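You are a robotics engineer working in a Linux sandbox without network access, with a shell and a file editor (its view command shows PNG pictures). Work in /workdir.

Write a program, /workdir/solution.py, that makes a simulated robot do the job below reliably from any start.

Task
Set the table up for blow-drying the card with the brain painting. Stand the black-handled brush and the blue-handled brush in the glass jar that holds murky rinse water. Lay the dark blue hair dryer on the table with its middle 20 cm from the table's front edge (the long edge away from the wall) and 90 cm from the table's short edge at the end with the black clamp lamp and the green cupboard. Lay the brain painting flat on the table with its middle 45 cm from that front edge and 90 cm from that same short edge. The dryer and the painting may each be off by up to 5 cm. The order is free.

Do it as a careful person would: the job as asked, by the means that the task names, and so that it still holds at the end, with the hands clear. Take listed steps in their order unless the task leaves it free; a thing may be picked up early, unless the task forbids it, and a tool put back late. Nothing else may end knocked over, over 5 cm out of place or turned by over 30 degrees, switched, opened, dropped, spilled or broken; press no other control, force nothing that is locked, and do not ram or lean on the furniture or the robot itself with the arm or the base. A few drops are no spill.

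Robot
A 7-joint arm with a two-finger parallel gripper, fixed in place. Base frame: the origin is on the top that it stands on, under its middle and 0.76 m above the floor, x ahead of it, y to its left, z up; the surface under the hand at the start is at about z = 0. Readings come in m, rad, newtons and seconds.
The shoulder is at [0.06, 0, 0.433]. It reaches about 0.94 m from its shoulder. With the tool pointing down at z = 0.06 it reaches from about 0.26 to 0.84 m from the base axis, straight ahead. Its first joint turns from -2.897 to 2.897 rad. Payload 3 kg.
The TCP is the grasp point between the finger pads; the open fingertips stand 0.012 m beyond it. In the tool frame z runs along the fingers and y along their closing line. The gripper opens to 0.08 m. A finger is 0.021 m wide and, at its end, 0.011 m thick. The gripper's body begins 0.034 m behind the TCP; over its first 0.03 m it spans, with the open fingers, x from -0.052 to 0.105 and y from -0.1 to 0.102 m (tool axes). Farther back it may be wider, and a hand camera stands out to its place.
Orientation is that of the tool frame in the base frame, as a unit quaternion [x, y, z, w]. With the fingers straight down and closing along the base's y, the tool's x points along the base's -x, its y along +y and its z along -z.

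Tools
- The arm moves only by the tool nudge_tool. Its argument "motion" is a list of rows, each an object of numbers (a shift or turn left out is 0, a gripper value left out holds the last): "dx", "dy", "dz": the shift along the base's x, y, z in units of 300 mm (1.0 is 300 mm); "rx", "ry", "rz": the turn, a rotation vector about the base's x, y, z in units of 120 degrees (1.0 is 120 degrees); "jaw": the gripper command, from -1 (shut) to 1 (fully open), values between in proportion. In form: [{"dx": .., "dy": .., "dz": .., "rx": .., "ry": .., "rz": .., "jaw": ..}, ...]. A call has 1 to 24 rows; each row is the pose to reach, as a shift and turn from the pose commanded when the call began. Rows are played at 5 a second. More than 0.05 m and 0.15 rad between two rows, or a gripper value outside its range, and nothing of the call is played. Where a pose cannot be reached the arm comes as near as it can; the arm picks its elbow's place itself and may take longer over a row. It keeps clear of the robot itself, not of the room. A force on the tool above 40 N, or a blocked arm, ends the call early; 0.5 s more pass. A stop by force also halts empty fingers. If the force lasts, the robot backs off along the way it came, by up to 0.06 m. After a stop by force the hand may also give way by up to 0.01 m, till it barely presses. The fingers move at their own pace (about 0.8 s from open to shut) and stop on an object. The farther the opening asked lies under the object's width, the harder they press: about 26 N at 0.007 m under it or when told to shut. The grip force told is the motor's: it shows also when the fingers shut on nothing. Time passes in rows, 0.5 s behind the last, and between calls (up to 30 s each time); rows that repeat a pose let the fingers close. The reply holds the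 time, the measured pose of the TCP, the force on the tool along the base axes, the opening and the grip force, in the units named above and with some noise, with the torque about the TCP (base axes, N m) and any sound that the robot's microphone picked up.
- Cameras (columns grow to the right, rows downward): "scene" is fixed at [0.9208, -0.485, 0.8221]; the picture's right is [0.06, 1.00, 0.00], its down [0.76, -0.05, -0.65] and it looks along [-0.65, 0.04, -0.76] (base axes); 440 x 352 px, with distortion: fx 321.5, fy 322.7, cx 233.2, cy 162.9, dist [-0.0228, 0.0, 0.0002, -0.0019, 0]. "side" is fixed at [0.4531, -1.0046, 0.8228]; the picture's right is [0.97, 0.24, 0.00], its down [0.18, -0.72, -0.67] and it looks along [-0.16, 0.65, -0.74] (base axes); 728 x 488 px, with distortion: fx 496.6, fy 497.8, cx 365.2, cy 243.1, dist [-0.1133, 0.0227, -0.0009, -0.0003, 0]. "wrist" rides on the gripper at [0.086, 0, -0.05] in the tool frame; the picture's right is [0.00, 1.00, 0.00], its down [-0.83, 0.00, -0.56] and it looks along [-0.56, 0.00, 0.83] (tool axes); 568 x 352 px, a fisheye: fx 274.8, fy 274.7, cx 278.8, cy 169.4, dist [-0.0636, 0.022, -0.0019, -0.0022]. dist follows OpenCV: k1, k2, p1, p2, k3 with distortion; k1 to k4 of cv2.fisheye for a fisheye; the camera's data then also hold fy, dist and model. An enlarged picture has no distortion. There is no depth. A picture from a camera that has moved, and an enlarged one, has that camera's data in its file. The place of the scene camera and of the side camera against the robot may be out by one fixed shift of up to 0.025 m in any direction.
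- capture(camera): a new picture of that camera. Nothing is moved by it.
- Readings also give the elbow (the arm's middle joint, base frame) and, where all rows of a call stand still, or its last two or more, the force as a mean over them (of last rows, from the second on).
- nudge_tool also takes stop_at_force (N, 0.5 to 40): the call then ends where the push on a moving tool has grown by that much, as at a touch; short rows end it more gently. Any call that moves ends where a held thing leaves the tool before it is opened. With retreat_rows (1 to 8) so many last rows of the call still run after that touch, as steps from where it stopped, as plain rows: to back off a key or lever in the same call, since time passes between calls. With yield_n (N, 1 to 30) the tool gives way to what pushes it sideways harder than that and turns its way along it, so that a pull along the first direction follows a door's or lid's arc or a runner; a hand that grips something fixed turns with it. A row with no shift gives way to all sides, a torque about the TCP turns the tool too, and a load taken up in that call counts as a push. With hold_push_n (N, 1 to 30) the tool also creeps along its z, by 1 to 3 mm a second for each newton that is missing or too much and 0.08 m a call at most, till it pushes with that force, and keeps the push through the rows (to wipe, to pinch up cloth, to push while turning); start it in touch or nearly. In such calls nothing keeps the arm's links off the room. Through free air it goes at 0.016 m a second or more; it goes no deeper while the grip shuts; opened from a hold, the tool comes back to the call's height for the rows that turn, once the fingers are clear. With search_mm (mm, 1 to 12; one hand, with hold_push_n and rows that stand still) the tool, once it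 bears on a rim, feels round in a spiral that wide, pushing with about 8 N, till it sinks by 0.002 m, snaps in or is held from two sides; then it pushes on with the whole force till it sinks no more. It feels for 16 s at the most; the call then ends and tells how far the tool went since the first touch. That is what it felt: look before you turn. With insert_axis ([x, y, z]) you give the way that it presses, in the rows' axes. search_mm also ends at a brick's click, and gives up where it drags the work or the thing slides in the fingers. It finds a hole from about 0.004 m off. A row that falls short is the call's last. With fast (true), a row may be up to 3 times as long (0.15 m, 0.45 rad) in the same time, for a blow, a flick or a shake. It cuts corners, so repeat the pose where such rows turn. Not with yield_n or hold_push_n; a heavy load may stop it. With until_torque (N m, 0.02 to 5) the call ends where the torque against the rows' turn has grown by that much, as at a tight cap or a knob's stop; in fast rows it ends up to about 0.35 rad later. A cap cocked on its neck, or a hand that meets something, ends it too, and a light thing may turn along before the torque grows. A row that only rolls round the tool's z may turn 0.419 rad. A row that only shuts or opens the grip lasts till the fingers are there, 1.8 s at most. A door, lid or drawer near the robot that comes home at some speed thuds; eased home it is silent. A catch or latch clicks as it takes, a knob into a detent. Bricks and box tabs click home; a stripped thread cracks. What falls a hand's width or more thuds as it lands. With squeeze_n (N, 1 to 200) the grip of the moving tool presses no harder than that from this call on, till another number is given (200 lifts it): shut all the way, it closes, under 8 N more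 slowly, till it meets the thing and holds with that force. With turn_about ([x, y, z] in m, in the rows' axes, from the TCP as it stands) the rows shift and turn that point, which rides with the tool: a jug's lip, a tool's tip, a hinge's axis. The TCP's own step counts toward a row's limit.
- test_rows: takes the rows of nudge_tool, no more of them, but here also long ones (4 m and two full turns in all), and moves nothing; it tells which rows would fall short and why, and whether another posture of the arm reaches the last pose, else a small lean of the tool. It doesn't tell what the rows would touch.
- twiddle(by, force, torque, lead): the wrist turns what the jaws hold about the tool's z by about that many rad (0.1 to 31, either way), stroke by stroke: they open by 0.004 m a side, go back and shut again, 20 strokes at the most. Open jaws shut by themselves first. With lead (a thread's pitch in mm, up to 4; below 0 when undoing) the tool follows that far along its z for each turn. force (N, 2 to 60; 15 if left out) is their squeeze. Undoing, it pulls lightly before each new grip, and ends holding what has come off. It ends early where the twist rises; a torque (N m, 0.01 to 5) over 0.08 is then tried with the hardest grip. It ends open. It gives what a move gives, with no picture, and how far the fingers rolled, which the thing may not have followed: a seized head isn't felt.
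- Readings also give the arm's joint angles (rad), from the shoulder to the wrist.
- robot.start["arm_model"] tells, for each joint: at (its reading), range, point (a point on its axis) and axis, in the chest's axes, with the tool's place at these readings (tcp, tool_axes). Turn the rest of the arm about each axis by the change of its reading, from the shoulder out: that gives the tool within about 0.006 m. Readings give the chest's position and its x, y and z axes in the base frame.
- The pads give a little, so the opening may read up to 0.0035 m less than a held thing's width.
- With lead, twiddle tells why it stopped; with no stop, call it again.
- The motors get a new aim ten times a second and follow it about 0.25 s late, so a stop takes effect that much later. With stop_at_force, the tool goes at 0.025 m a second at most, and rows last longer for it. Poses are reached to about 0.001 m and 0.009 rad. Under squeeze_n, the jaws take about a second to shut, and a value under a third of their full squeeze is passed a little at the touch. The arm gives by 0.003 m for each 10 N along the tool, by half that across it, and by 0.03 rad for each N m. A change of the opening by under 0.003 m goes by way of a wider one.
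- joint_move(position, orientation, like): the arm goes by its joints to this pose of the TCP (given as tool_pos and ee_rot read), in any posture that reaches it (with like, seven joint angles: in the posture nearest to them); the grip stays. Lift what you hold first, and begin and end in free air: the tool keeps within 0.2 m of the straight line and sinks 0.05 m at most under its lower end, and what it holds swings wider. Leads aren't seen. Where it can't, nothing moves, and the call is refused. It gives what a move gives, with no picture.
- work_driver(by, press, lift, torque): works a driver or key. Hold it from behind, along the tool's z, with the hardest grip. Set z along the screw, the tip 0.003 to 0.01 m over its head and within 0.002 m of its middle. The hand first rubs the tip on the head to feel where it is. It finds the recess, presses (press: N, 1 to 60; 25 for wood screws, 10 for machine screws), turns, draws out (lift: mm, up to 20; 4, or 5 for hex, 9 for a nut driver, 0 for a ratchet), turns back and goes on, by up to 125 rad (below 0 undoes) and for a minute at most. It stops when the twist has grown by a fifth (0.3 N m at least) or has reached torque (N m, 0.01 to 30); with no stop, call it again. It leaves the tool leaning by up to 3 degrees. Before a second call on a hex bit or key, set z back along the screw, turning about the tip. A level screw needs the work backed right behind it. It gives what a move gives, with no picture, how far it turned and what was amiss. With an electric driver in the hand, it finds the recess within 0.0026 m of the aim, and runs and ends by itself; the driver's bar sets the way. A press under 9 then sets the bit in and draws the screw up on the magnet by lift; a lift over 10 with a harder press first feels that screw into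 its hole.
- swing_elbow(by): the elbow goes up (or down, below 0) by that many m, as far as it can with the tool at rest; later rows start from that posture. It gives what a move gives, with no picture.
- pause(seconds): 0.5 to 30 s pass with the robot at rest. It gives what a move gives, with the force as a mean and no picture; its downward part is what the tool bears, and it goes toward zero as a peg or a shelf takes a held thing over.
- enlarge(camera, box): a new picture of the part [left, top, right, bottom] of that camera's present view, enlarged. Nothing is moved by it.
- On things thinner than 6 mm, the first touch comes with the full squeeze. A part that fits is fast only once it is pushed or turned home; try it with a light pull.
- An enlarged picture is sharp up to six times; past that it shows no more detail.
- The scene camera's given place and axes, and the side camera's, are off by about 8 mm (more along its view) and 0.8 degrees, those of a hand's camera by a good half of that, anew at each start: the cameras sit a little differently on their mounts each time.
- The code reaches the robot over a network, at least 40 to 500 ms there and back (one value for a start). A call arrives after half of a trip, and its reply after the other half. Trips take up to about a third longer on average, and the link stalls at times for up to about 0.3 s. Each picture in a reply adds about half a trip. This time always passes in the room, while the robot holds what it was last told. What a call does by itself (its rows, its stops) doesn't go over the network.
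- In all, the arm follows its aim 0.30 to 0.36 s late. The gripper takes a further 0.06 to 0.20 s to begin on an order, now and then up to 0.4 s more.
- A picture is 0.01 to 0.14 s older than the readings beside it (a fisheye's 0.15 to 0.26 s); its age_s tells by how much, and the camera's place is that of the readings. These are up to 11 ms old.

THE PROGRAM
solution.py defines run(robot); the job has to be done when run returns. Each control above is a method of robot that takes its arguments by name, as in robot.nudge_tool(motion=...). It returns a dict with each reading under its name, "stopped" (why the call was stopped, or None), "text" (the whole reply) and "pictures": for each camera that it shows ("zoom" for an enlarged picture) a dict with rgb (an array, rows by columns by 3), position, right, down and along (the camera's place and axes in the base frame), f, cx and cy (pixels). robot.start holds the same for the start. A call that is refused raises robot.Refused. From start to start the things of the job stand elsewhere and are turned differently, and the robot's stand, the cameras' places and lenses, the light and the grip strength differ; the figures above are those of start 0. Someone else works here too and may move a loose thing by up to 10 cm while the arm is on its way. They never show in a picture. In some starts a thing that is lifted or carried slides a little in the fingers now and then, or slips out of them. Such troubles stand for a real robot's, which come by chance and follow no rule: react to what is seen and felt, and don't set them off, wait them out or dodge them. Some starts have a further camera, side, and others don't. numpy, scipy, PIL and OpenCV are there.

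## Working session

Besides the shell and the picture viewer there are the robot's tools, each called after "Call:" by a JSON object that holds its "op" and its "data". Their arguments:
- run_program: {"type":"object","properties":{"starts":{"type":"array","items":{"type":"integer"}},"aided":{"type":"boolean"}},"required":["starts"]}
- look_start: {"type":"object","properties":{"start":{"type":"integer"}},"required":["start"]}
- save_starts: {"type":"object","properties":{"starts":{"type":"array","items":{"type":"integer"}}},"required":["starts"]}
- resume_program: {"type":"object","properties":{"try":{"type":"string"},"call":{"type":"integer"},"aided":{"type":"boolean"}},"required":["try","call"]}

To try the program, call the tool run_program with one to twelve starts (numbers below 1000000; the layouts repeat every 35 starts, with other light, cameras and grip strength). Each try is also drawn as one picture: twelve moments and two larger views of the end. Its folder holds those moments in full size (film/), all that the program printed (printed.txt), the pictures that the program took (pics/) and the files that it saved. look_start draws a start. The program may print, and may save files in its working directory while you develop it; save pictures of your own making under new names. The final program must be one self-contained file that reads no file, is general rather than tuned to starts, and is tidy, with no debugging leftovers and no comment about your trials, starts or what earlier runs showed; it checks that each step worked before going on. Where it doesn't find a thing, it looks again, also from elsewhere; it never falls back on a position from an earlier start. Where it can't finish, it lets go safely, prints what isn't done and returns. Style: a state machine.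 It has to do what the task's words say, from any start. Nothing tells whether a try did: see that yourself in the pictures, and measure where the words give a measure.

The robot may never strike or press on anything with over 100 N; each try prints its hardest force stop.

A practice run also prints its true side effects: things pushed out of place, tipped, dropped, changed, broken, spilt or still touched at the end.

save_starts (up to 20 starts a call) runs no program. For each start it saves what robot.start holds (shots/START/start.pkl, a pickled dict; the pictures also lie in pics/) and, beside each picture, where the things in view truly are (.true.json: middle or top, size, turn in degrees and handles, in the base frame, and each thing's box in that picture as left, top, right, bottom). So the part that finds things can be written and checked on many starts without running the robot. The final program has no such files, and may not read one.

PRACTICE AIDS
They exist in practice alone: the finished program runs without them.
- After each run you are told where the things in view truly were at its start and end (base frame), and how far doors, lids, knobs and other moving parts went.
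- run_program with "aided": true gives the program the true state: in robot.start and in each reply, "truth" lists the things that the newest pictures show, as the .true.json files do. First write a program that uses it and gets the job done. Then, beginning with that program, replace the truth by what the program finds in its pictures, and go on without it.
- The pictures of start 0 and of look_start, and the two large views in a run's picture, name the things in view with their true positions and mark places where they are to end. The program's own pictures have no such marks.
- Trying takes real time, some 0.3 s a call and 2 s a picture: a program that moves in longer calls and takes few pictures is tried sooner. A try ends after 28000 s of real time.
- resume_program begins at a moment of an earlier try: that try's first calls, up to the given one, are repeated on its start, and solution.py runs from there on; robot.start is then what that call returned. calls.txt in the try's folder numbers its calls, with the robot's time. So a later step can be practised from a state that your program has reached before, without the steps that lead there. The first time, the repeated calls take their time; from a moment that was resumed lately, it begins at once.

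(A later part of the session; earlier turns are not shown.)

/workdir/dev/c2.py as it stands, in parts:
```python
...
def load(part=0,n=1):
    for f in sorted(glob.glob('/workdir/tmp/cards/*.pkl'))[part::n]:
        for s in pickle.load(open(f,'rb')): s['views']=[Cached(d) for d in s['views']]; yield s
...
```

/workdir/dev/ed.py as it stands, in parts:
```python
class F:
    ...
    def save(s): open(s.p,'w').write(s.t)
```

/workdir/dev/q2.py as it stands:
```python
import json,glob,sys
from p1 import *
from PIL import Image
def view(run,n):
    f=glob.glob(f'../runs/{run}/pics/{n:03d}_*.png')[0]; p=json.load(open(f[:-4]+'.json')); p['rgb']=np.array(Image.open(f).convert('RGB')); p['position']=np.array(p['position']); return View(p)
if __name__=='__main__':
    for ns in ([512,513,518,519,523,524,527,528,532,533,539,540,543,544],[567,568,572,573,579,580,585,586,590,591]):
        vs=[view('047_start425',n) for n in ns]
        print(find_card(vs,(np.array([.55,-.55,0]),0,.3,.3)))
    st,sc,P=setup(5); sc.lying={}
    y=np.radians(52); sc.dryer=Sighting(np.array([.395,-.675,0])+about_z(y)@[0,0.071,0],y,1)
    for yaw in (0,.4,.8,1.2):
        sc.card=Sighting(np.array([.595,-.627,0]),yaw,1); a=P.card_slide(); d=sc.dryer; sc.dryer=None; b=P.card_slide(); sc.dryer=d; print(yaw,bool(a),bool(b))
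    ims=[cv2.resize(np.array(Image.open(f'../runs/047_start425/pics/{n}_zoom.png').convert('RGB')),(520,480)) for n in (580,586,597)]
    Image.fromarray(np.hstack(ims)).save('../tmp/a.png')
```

```bash
cd /workdir; sed -n 570,812p dev/job.py
```

```text
        others = [scene.table.point(DRYER_GOAL), *(seen.place for seen in (scene.dryer, *scene.lying.values()) if seen)]
        overhang = cdist(jar - 0.07 * heading(yaw), others).min(1)
        costs = (3 * np.abs(lean - np.radians(15)) + 20 * np.abs(aside) + 40 * depth + 2 * ramp(crowding, 0.004, -0.006)
                 + 3 * ramp(hand_gap(above, rotations, HAND, sight), 0.035, 0.0) + 2 * ramp(side_on, 0.75, 0.2)
                 + ramp(overhang, 0.25, 0.1))
        positions = [above + 0.05 * UP, above, (above + inside) / 2, inside, away, away + 0.05 * UP]
        return self.best_path(choices, costs, positions, [rotations] * 6, BRUSH_OPENING, scene.obstacles())

    def dryer_grasps(self, stations, tilts, most_back):
        """Grips on the barrel, as deep as the palm allows, if that is deep enough: costs, positions and rotations."""
        seen = self.scene.dryer
        along, flip, tilt, roll = combinations(
            stations, (0, 1), np.radians(tilts), np.radians([0, -12, 12, -24, 24, -34, 34, -43, 43, -50, 50]))
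        rotations = tool(seen.yaw, tilt, flip, roll)
        positions, back = seen.place + along[:, None] * heading(seen.yaw) + BARREL_HEIGHT * UP, 0.0
        for _ in range(2):
            overlap = np.maximum(0.001 - hand_gap(positions, rotations, HAND, self.scene.dryer_spheres()),
                                 (hand_height(positions, rotations, HAND) - 0.007) / rotations[:, 2, 2])
            positions, back = positions - overlap[:, None] * rotations[:, :, 2], back + overlap
        fit = (back < most_back) & (hand_height(positions, rotations, hand_boxes(OPEN)) > 0.003)
        return (3 * np.abs(roll) - tilt + 100 * (back - 0.007).clip(0))[fit], positions[fit], rotations[fit]

    def dryer_carries(self, hindered, turning):
        """Ways to carry the dryer to its goal, or else aside from the grasps it hinders: costs, and poses along each.

        Each goes up and in from the edge of the arm's reach, across and down. Turning points the handle, and with it
        the cord, away from the card's goal. Next to flat things the turn comes late, lest the cord sweep over them.
        """
        scene, table, seen = self.scene, self.scene.table, self.scene.dryer
        shape = dryer_shape(seen.side)
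        spots = [DRYER_GOAL]
        if hindered:
            spots += list(combinations(np.arange(0.6, 1.11, 0.07), np.arange(0.12, 0.45, 0.07), [0.0]).T)
        present = wrap(seen.yaw - table.yaw - seen.side * np.radians(81))
        spot, handle, lift = combinations(
            range(len(spots)), np.radians(np.arange(-180, 46, 15)) if turning else [present], (0.05, 0.13, 0.22))
        turn = handle - present
        end = table.point(np.array(spots)[spot.astype(int)]) - about_z(seen.yaw + turn) @ (seen.side * DRYER_MIDDLE)
        end = end + about_z(seen.yaw + turn) @ DRYER_GRIP * FLAT
        start = seen.place + about_z(seen.yaw) @ DRYER_GRIP * FLAT
        outward = start - self.kinematics.pivots[0] * FLAT
        drawn = start - np.clip(np.linalg.norm(outward) - EASY_REACH, 0.0, 0.06) * unit(outward)
        track = [np.tile(start, (len(end), 1)), *(np.linspace(drawn, end, 7) + lift[:, None] * UP), end]
        handle_end = scene.dryer_spheres()[-1:]
        lateness = 2 if gap(handle_end, scene.flat_spheres()) < 0.06 else 1
        turns = np.outer(turn, [0.0, *np.linspace(0, 1, 7) ** lateness, 1.0])
        places = np.stack(track, 1) - about_z(seen.yaw + turns) @ DRYER_GRIP * FLAT
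        bodies = placed(shape, places, about_z(seen.yaw + turns))
        across = table.local(bodies[:, -1, :, :3])[..., 1]
        room = gap(bodies, np.vstack([scene.jar_spheres(), scene.standing_spheres()]))
        free = room[:, 1:].min(1) > np.minimum(0.03, room[:, 0] - 0.005)
        free &= (across.min(1) > 0.05) & (across.max(1) < 0.5) & (gap(bodies[:, -1], scene.flat_spheres()) > 0)
        for grasp in hindered:
            free &= hand_gap(grasp.positions[-1], grasp.rotations[-1], hand_boxes(OPEN), bodies[:, -1]) > 0.04
        costs = (1.2 * (np.abs(handle) - 0.4).clip(0) + 0.3 * np.abs(turn) + 25 * lift + 4 * (spot > 0)
                 + 3 * np.linalg.norm(end - start, axis=1))
        return costs[free], places[free], turns[free]

    def dryer_drags(self):
        """Ways to draw a far dryer along the table into easy reach, in the same form as the carries."""
        seen = self.scene.dryer
        x, y, _ = seen.place + about_z(seen.yaw) @ DRYER_GRIP - self.kinematics.pivots[0]
        excess, off = np.hypot(x, y) - EASY_REACH, np.radians([0, -25, 25, -50, 50])
        places = np.linspace(seen.place, seen.place - (excess + 0.04) * heading(np.arctan2(y, x) + off), 9, axis=1)
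        room = gap(placed(dryer_shape(seen.side), places, about_z(seen.yaw)), self.scene.obstacles(with_dryer=False))
        free = (room.min(1) > np.minimum(0.02, room[:, 0] - 0.005)) & (excess > -0.02)
        return np.abs(off)[free], places[free], np.zeros(places.shape[:2])[free]

    def dryer_move(self, hindered, turning):
        """Carry the dryer with a deep grip on its waist; where the arm cannot, drag it nearer with a shallow one."""
        deep = self.dryer_grasps([DRYER_GRIP[0]], (15, 8, 0), 0.007)
        shallow = self.dryer_grasps((DRYER_GRIP[0], -0.015), (30, 15, 0, -10, -20), 0.024)
        return (self.dryer_path(*deep, *self.dryer_carries(hindered, turning))
                or self.dryer_path(*shallow, *self.dryer_drags()))

    def dryer_path(self, grasp_costs, grasps, grasp_rotations, carry_costs, places, turns):
        """Down to one of the grips, along one of the carries, and away."""
        if not len(grasp_costs) or not len(carry_costs):
            return None
        grasp, carry = choices = combinations(range(len(grasp_costs)), np.argsort(carry_costs)[:150]).astype(int)
        rotations = list((about_z(turns[carry]) @ grasp_rotations[grasp, None]).swapaxes(0, 1))
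        offsets = about_z(turns[carry]) @ (grasps[grasp] - self.scene.dryer.place)[:, None, :, None]
        positions = list((places[carry] + offsets[..., 0]).swapaxes(0, 1))
        hover, away = (positions[k] - 0.16 * rotations[k][:, :, 2] for k in (0, -1))
        return self.best_path(choices, grasp_costs[grasp] + carry_costs[carry], [hover, *positions, away],
                              [rotations[0], *rotations, rotations[-1]], OPEN, self.scene.obstacles(with_dryer=False))

    def card_slide(self):
        """Slide the card by two opposite corners; where the arm cannot, by any part of it, with a narrow hand."""
        corner, off = combinations(np.radians([45, 135, 225, 315]), np.radians([0, -12, 12]))
        yaw, tilt, flip, offset = combinations(CIRCLE, np.radians([0, 15, 25, 35]), (0, 1), (0.0, 0.03, -0.03))
        return (self.card_path(5 * np.abs(off), tool(self.scene.card.yaw + corner + off), 0.0, OPEN)
                or self.card_path(3 * tilt + 15 * np.abs(offset), tool(yaw, tilt, flip),
                                  offset[:, None] * heading(yaw), BRUSH_OPENING))

    def card_path(self, costs, rotations, offsets, opening):
        place = self.scene.card.place
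        starts = pinching(place + offsets, rotations, opening) + 0.001 * UP
        shift = self.scene.table.point(CARD_GOAL) - place
        return self.table_path(costs, starts + 0.14 * UP, starts, shift, rotations, opening)


class State(Enum):
    FIND_TABLE = auto()
    SURVEY = auto()
    CHOOSE = auto()
    FETCH_BRUSH = auto()
    GRASP_BRUSH = auto()
    AIM_BRUSH = auto()
    SHOW_BRUSH = auto()
    STAND_BRUSH = auto()
    GRASP_DRYER = auto()
    LAY_DRYER = auto()
    SLIDE_CARD = auto()
    RECOVER = auto()
    FINISH = auto()


TABLE_VIEWS = ((0.52, -0.14, 0), (0.52, -0.32, 90), (0.3, -0.4, -90), (0.1, -0.42, -135), (-0.05, -0.42, -90))
SURVEY_SPOTS = (((0.53, 0.15), (0.8, 0.12), (1.05, 0.2), (0.9, 0.46), (0.62, 0.45)),
                ((0.36, 0.12), (0.67, 0.2), (0.93, 0.12), (1.15, 0.4), (0.86, 0.34), (0.76, 0.56), (0.48, 0.4)))
CLEAR_HEIGHT = 0.26
TOLERANCE, LAST_TOLERANCE = 0.025, 0.045
MOST_FAILURES, MOST_CHOICES, MOST_AIMS, MOST_IDLE_SURVEYS = 20, 60, 6, 3


class Job:
    """One method for each state; each returns the next state or raises Failure."""

    def __init__(self, robot):
        self.robot = robot
        self.arm = Arm(robot)
        self.eyes = Eyes(robot, self.arm)
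        self.scene = Scene()
        self.planner = Planner(Kinematics(robot.start), self.arm, self.scene)
        self.direction = self.path = self.dip = self.brush = self.hold = None
        self.table_shots = []
        self.carrying_dryer = self.brush_shown = False
        self.failures = self.choices = self.aims = self.idle_surveys = self.dryer_lays = 0

    def travel(self, path):
        """Go through free air to the start of a path."""
        if path is None:
            raise Failure("the arm finds no pose for the next step")
        postures = self.planner.route(path.joints, self.hold)
        if len(postures):
            for position, rotation, joints in zip(*self.planner.kinematics.forward(postures)[:2], postures):
                self.arm.swing(position, rotation, joints)
        self.arm.swing(path.positions[0], path.rotations[0], path.joints)

    def rise(self, height):
        """Lift the hand to a height, or as near to it as the lamps allow."""
        if self.arm.position[2] < height:
            self.arm.move(self.planner.free_end(self.arm.position * FLAT + height * UP), step=0.018)

    def face(self, spot, distance=0.37, yaws=CIRCLE, slant=0.0):
        """Point the wrist camera at a spot; False if it cannot be."""
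        path = self.planner.viewpoint(spot, distance, yaws, slant)
        if path:
            self.travel(path)
        return bool(path)

    def look_for(self, find, near):
        """Look down on a place and find a thing around it."""
        if not self.face(near):
            return None
        return find([self.eyes.wrist(), self.eyes.wrist(zoom=True)], (near, 0.0, 0.28, 0.28))

    def hover(self, known, find, symmetry=1, rough=False):
        """Look at a thing from the start of its path and trim the path to it; False if it has been moved.

        The view of a large thing from there is rough: it only tells whether to look again from above.
        """
        def turn(seen):
            return wrap(symmetry * (seen.yaw - known.yaw)) / symmetry

        def unmoved(seen, slack=0.01):
            return seen and np.linalg.norm(seen.place - known.place) < slack and abs(turn(seen)) < 0.12

        self.travel(self.path)
        seen = find([self.eyes.wrist()], (known.place, 0.0, 0.24, 0.24))
        if rough and unmoved(seen, 0.02):
            seen = known
        if not unmoved(seen):
            seen = self.look_for(find, known.place)
            if not seen:
                raise Failure("a thing is no longer where it was seen")
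            if not unmoved(seen):
                known.place, known.yaw, known.side = seen.place, seen.yaw, seen.side
                return False
            self.travel(self.path)
        self.path.positions = seen.place + (self.path.positions - known.place) @ about_z(turn(seen)).T
        self.path.rotations = about_z(turn(seen)) @ self.path.rotations
        known.place, known.yaw = seen.place, seen.yaw
        self.idle_surveys = 0
        return True

    def inspect_jar(self):
        """Look at the jar from three sides to see which brushes stand in it."""
        scene, views, yaws = self.scene, [], CIRCLE
        while len(views) < 3 and self.face(scene.jar.place + 0.1 * UP, 0.3, yaws, np.radians(20)):
            views.append(self.eyes.wrist(zoom=True))
            yaws = yaws[np.abs(wrap(yaws - np.arctan2(*(scene.jar.place - views[-1].place)[1::-1]))) > np.radians(70)]
        if len(views) < 2:
            raise Failure("the jar cannot be looked at")
        scene.jar = find_jar(views, (scene.jar.place, 0.0, 0.16, 0.16)) or scene.jar
        found = {brush: find_standing(views, scene.jar.place, brush) for brush in BRUSHES if brush not in scene.lying}
        scene.standing = {brush: ends for brush, ends in found.items() if ends is not None}

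    def find_lying(self, views, brush):
        """Find a brush in front of the palette. A faint likeness, as of the cord, has to be confirmed from above."""
        table = self.scene.table
        for _ in range(3):
            seen = find_brush(views, (table.point([0.78, 0.3, 0]), table.yaw, 0.52, 0.33), brush)
            if not seen or seen.score > 0.6:
                return seen
            confirmed = self.look_for(partial(find_brush, brush=brush), seen.place)
            if confirmed:
                return confirmed
            for view in views:
                view.hide_spheres(as_seen(np.array([[np.mean(FERRULE), 0.0, 0.004, 0.02]]), seen))
        return None

    def head_for_table(self):
        """Find roughly where the table runs, and bring the hand over it, away from the lamps."""
        arm = self.arm
        fixed, wrist = (View(self.robot.start["pictures"][camera]) for camera in ("scene", "wrist"))
        just_over_lamp = lacquer(wrist.rgb).mean() > 0.35
        if just_over_lamp:
            arm.feel(arm.position + 0.06 * UP, 4, 0.01)
        self.direction = table_direction([fixed, wrist])
        if self.direction is None:
            arm.move(arm.position, about_z(np.radians(50)) @ arm.rotation)
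            self.direction = table_direction([fixed, self.eyes.wrist()])
        if self.direction is None:
            raise Failure("the hair dryer is not in sight")
        radius = np.linalg.norm(arm.position * FLAT)
        if wrap(np.arctan2(*arm.position[1::-1]) - self.direction) > np.radians(-10):
            arm.feel(arm.position + 0.08 * heading(self.direction - np.radians(45)), 4, 0.01)
            arm.move(radius * heading(self.direction - np.radians(10)) + arm.position[2] * UP)

    def find_table(self):
        """Calibrate the cameras on the table's stains, and find its front edge and the short edge by the robot."""
```

```bash
cd /workdir; sed -n 1,5p runs/067_start458/calls.txt; grep -n "stop" runs/067_start458/calls.txt | cut -c1-260 | head -60
```

```text
1 4.4 s nudge_tool
2 6.1 s nudge_tool
3 8.0 s joint_move
4 9.2 s pause
5 9.3 s capture
```

```bash
cd /workdir; awk '{print $1,$2,$4}' runs/067_start458/calls.txt | awk '{printf "%s%s", ($3=="nudge_tool"?"N":($3=="joint_move"?"j":($3=="capture"?"c":($3=="enlarge"?"e":($3=="pause"?".":"?"))))), (NR%100==0?"  ("$1" "$2")\n":"")}'; echo; tail -2 runs/067_start458/calls.txt; cat dev/u6.py; ls runs/067_start458/pics | head -8
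```

```text
NNj.cjj.cjj.cj.cj.cjj.cjj.cjj.cej.cejjjjjj.cejj.cejjj.cejj.cejj.ejj.ejj.ej.cNNNNNNNNNNj.cejj.cejjjjj  (100 152.9)
j.cejj.cejjjjjj.cejjj.cejj.ejjj.ejjjj.ej.cNNNNNNNNNjjjj.cejj.cejj.cejj.cejjj.cejjj.cejj.ejj.ejj.ejj.  (200 308.3)
cNNNNNNjjjjN.eN.eNNNNjjj.ejjjj.ejj.ejj.cNNNNNNNNNj.cejj.cejj.cejj.cejjjjjj.cejjjj.cejj.ejj.ejjjjjj.e  (300 471.6)
j.cNNNNNNNNNj.cej.cejjjjjj.cejj.cejjjj.cejjjj.cejjj.ejjj.ejjjjjj.ejj.cNNNNNNNNNj.cejj.cejj.cejj.cejj  (400 632.6)
.cejj.cejj.ejjjj.ejj.ej.cNNNNNNNNNj.cejj.cejjj.cejj.cejjjj.cejj.cejj.ejj.ejjjj.ej.cNNNNNNNNNj.cejj.c  (500 791.7)
ejjjjjj.cejj.cejjjjjj.cejj.cejj.ejj.ejj.ejj.cNNNNNNNNNj.cejj.cejjjjjj.cejj.cejjjj.cejjjj.cejj.ejjjj.  (600 943.8)
ejj.ejj.cNNNNNNNNNjj.cejj.cejj.cejj.cejjjjjj.cejj.cejjjj.ejj.ejjjjjj.ejj.cNNNNNNNNNj.cejj.cejjjjjj.c  (700 1105.7)
ejj.cejjjjjj.cejjjj.cejj.ejjj.ejjj.ejjj.cNNNNNNNNNNNj.cejj.cejj.cejj.cejjjj.cejj.cej.ejjjj.ejj.ejjjj  (800 1262.3)
.cNNNNNNNNNNNjjjjjj.cejj.cejjjj.cejjjj.cejj.cejj.cejjj.ejj.ejjjj.ejj.cNNNNNNNjjjjN.eN.eNNNNjjj.ejj.e  (900 1436.8)
jjjj.ejj.cNNNNNNNNNNj.cej.cejj.cejjjjjj.cejj.cejj.cej.ejj.ejjjjjj.ej.cNNNNNNN.cj.cejj.cejjjjjjjj.cej  (1000 1607.2)
j.cejjjj.cejj.cejj.ejjjj.ejjj.e
1030 1648.1 s pause
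1031 1648.2 s enlarge
from q2 import *
rows=[]
for run,a,b,c in (('066_start471',126,191,(0.309,0.131)),('066_start474',87,150,(0.595,0.109)),('066_start476',78,137,(0.564,0.055)),('066_start477',93,156,(0.41,-0.416))):
    row=[]
    for n in (a,b):
        v=view(run,n); area=(np.array([*c,0]),0.,0.2,0.2)
        im=np.nan_to_num(v.colours(plane(area[0]+0.004*UP,0.,0.2,0.2,0.00125))).clip(0,255).astype('u1')[::-1].copy()
        s=[find_brush([v],area,br) for br in BRUSHES]
        print(run,n,[None if not x else (x.place[:2]+(br.tip+br.butt)/2*heading(x.yaw)[:2]).round(3).tolist()+[round(np.degrees(x.yaw)),round(float(x.score),2)] for x,br in zip(s,BRUSHES)])
        row.append(im)
    rows.append(np.vstack(row))
Image.fromarray(np.hstack(rows)).save('../tmp/a.png')
000_scene.json
000_scene.png
000_side.json
000_side.png
000_wrist.json
000_wrist.png
006_wrist.json
006_wrist.png
```

View /workdir/runs/067_start458/film.png

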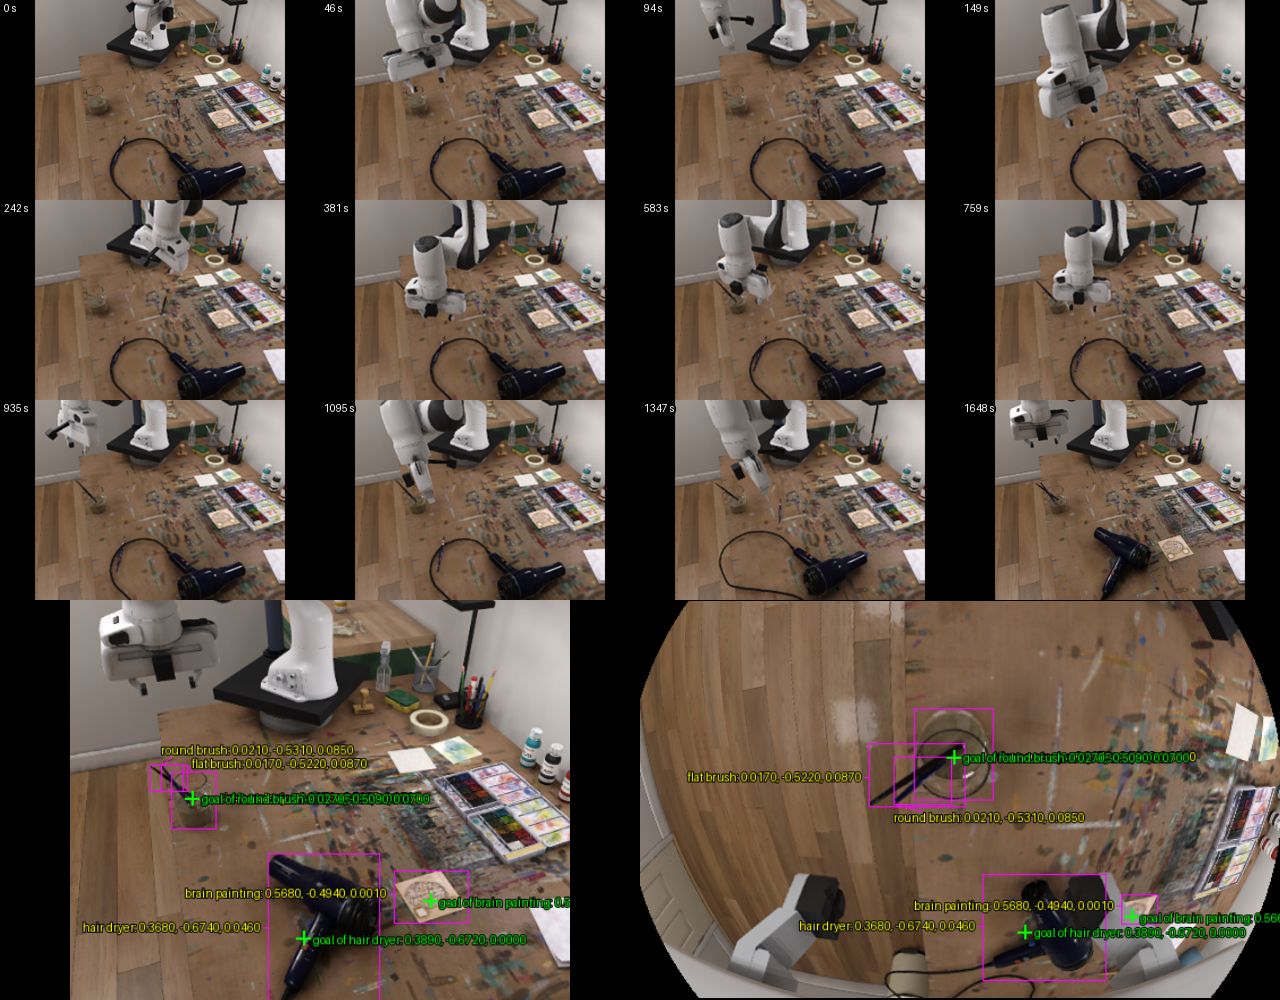

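```bash
cd /workdir/dev; cat q2.py | head -30; python3 - <<'E'
import re
L=[l.split() for l in open('../runs/067_start458/calls.txt')]
for i,l in enumerate(L):
    if l[3]=='capture' and L[i+1][3]=='nudge_tool':
        j=i+1
        while L[j][3]=='nudge_tool': j+=1
        print(l[0],l[1],[round(float(L[k][1])-float(L[k-1][1]),1) for k in range(i+1,j)])
E
```

```text
import json,glob,sys
from p1 import *
from PIL import Image
def view(run,n):
    f=glob.glob(f'../runs/{run}/pics/{n:03d}_*.png')[0]; p=json.load(open(f[:-4]+'.json')); p['rgb']=np.array(Image.open(f).convert('RGB')); p['position']=np.array(p['position']); return View(p)
if __name__=='__main__':
    for ns in ([512,513,518,519,523,524,527,528,532,533,539,540,543,544],[567,568,572,573,579,580,585,586,590,591]):
        vs=[view('047_start425',n) for n in ns]
        print(find_card(vs,(np.array([.55,-.55,0]),0,.3,.3)))
    st,sc,P=setup(5); sc.lying={}
    y=np.radians(52); sc.dryer=Sighting(np.array([.395,-.675,0])+about_z(y)@[0,0.071,0],y,1)
    for yaw in (0,.4,.8,1.2):
        sc.card=Sighting(np.array([.595,-.627,0]),yaw,1); a=P.card_slide(); d=sc.dryer; sc.dryer=None; b=P.card_slide(); sc.dryer=d; print(yaw,bool(a),bool(b))
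    ims=[cv2.resize(np.array(Image.open(f'../runs/047_start425/pics/{n}_zoom.png').convert('RGB')),(520,480)) for n in (580,586,597)]
    Image.fromarray(np.hstack(ims)).save('../tmp/a.png')
76 107.5 [2.3, 1.9, 5.8, 3.8, 1.5, 2.1, 1.8, 2.3, 1.8, 1.9]
142 215.5 [2.3, 1.7, 5.8, 3.9, 1.5, 1.5, 2.3, 3.0, 1.9]
201 308.4 [2.1, 1.7, 5.9, 3.6, 1.7, 2.5]
240 381.2 [1.8, 1.9, 5.8, 2.4, 1.6, 1.5, 2.3, 2.9, 2.0]
303 479.6 [1.8, 1.9, 5.8, 2.2, 1.7, 1.5, 2.3, 2.8, 2.1]
370 585.2 [1.8, 1.9, 5.8, 2.2, 1.7, 1.6, 2.3, 2.9, 1.8]
425 670.5 [1.7, 2.2, 5.8, 1.9, 1.8, 1.6, 2.3, 2.7, 1.7]
483 759.8 [1.8, 2.0, 5.8, 2.4, 1.7, 1.5, 2.3, 3.0, 1.9]
545 858.6 [1.8, 2.0, 5.8, 2.0, 1.7, 1.5, 2.4, 2.8, 1.9]
609 959.4 [1.9, 1.9, 5.8, 1.7, 1.7, 1.6, 2.3, 2.9, 2.1]
674 1061.3 [1.9, 2.3, 5.8, 2.1, 1.8, 1.5, 2.3, 2.8, 2.0]
741 1165.8 [1.9, 1.9, 5.8, 3.9, 1.4, 2.3, 1.3, 5.5, 1.6, 2.9, 1.9]
802 1263.5 [1.7, 2.0, 5.8, 3.7, 1.3, 1.5, 1.4, 5.5, 1.5, 2.9, 2.1]
870 1375.1 [1.8, 1.9, 5.8, 3.9, 1.7, 2.6, 2.9]
910 1455.4 [1.6, 8.4, 1.5, 2.1, 3.1, 3.5, 3.7, 3.8, 1.5, 2.4]
970 1555.7 [1.9, 1.3, 6.3, 3.8, 5.5, 2.1, 1.4]
```

```bash
cd /workdir/dev; ls ../runs/067_start458/pics | grep png | sed -n '100,125p' | tr '\n' ' '; cat > u7.py <<'E'
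from q2 import *
run='067_start458'
ims=[]
for n in (241,304,371,426,484,742):
    f=glob.glob(f'../runs/{run}/pics/{n:03d}_*.png')
    if not f: print('no',n); continue
    ims.append(np.array(Image.open(f[0]).convert('RGB')))
Image.fromarray(np.vstack([np.hstack(ims[i:i+2]) for i in (0,2,4)])).save('../tmp/a.png')
E
python3 u7.py
```

```text
317_zoom.png 324_wrist.png 325_zoom.png 329_zoom.png 333_zoom.png 342_zoom.png 345_wrist.png 358_wrist.png 359_zoom.png 362_wrist.png 363_zoom.png 372_wrist.png 373_zoom.png 377_wrist.png 378_zoom.png 384_wrist.png 385_zoom.png 391_wrist.png 392_zoom.png 398_zoom.png 403_zoom.png 411_zoom.png 416_wrist.png 428_wrist.png 429_zoom.png 434_wrist.png no 241
no 304
no 371
no 426
no 484
no 742Traceback (most recent call last):
  File "/workdir/dev/u7.py", line 8, in <module>
    Image.fromarray(np.vstack([np.hstack(ims[i:i+2]) for i in (0,2,4)])).save('../tmp/a.png')
                               ~~~~~~~~~^^^^^^^^^^^^
    return _nx.concatenate(arrs, 1, dtype=dtype, casting=casting)
           ~~~~~~~~~~~~~~~^^^^^^^^^^^^^^^^^^^^^^^^^^^^^^^^^^^^^^^
ValueError: need at least one array to concatenate
```

View /workdir/tmp/a.png

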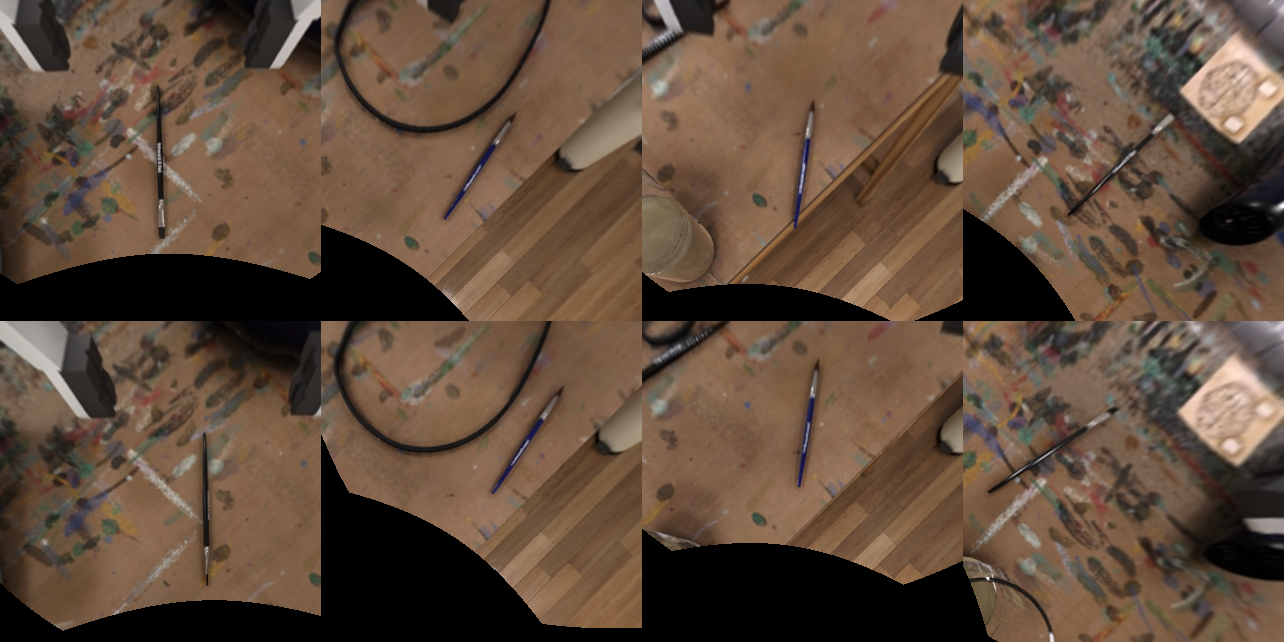

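```bash
cd /workdir/dev; cat > u7.py <<'E'
from q2 import *
run='067_start458'
fs=sorted(glob.glob(f'../runs/{run}/pics/*_wrist.json'),key=lambda f:int(f.split('/')[-1].split('_')[0]))
low=[]
for f in fs:
    p=json.load(open(f))
    if p['position'][2]<0.3: low.append(f); print(f.split('/')[-1],np.round(p['position'],3),np.round(p['along'],2))
ims=[np.array(Image.open(f[:-5]+'.png').convert('RGB')) for f in low]
pick=[ims[i] for i in (3,4,5,9,11,12)]
Image.fromarray(np.vstack([np.hstack(pick[i:i+2]) for i in (0,2,4)])).save('../tmp/a.png')
E
python3 u7.py
```

```text
093_wrist.json [ 0.31 -0.27  0.21] [ 0.19 -0.36 -0.91]
170_wrist.json [ 0.43 -0.5   0.18] [-0.32  0.62 -0.72]
235_wrist.json [ 0.33 -0.52  0.18] [-0.2   0.67 -0.72]
278_wrist.json [ 0.21 -0.54  0.19] [ 0.16 -0.54 -0.83]
345_wrist.json [ 0.22 -0.53  0.19] [ 0.13 -0.55 -0.83]
416_wrist.json [ 0.21 -0.53  0.19] [ 0.17 -0.54 -0.83]
473_wrist.json [ 0.2  -0.5   0.19] [ 0.17 -0.53 -0.83]
534_wrist.json [ 0.19 -0.5   0.18] [ 0.25 -0.65 -0.72]
598_wrist.json [ 0.2  -0.54  0.19] [ 0.22 -0.51 -0.83]
664_wrist.json [ 0.2  -0.53  0.22] [ 0.09 -0.22 -0.97]
731_wrist.json [ 0.19 -0.54  0.19] [ 0.25 -0.51 -0.83]
800_wrist.json [ 0.22 -0.59  0.19] [ 0.25 -0.5  -0.83]
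862_wrist.json [ 0.19 -0.71  0.18] [-0.34  0.61 -0.72]
932_wrist.json [ 0.29 -0.6   0.18] [-0.34  0.61 -0.72]
973_wrist.json [ 0.61 -0.48  0.22] [-0.33 -0.7  -0.64]
1034_wrist.json [ 0.55 -0.24  0.2 ] [ 0.02 -0.56 -0.83]
1044_wrist.json [ 0.57 -0.41  0.2 ] [ 0.01 -0.56 -0.83]
```

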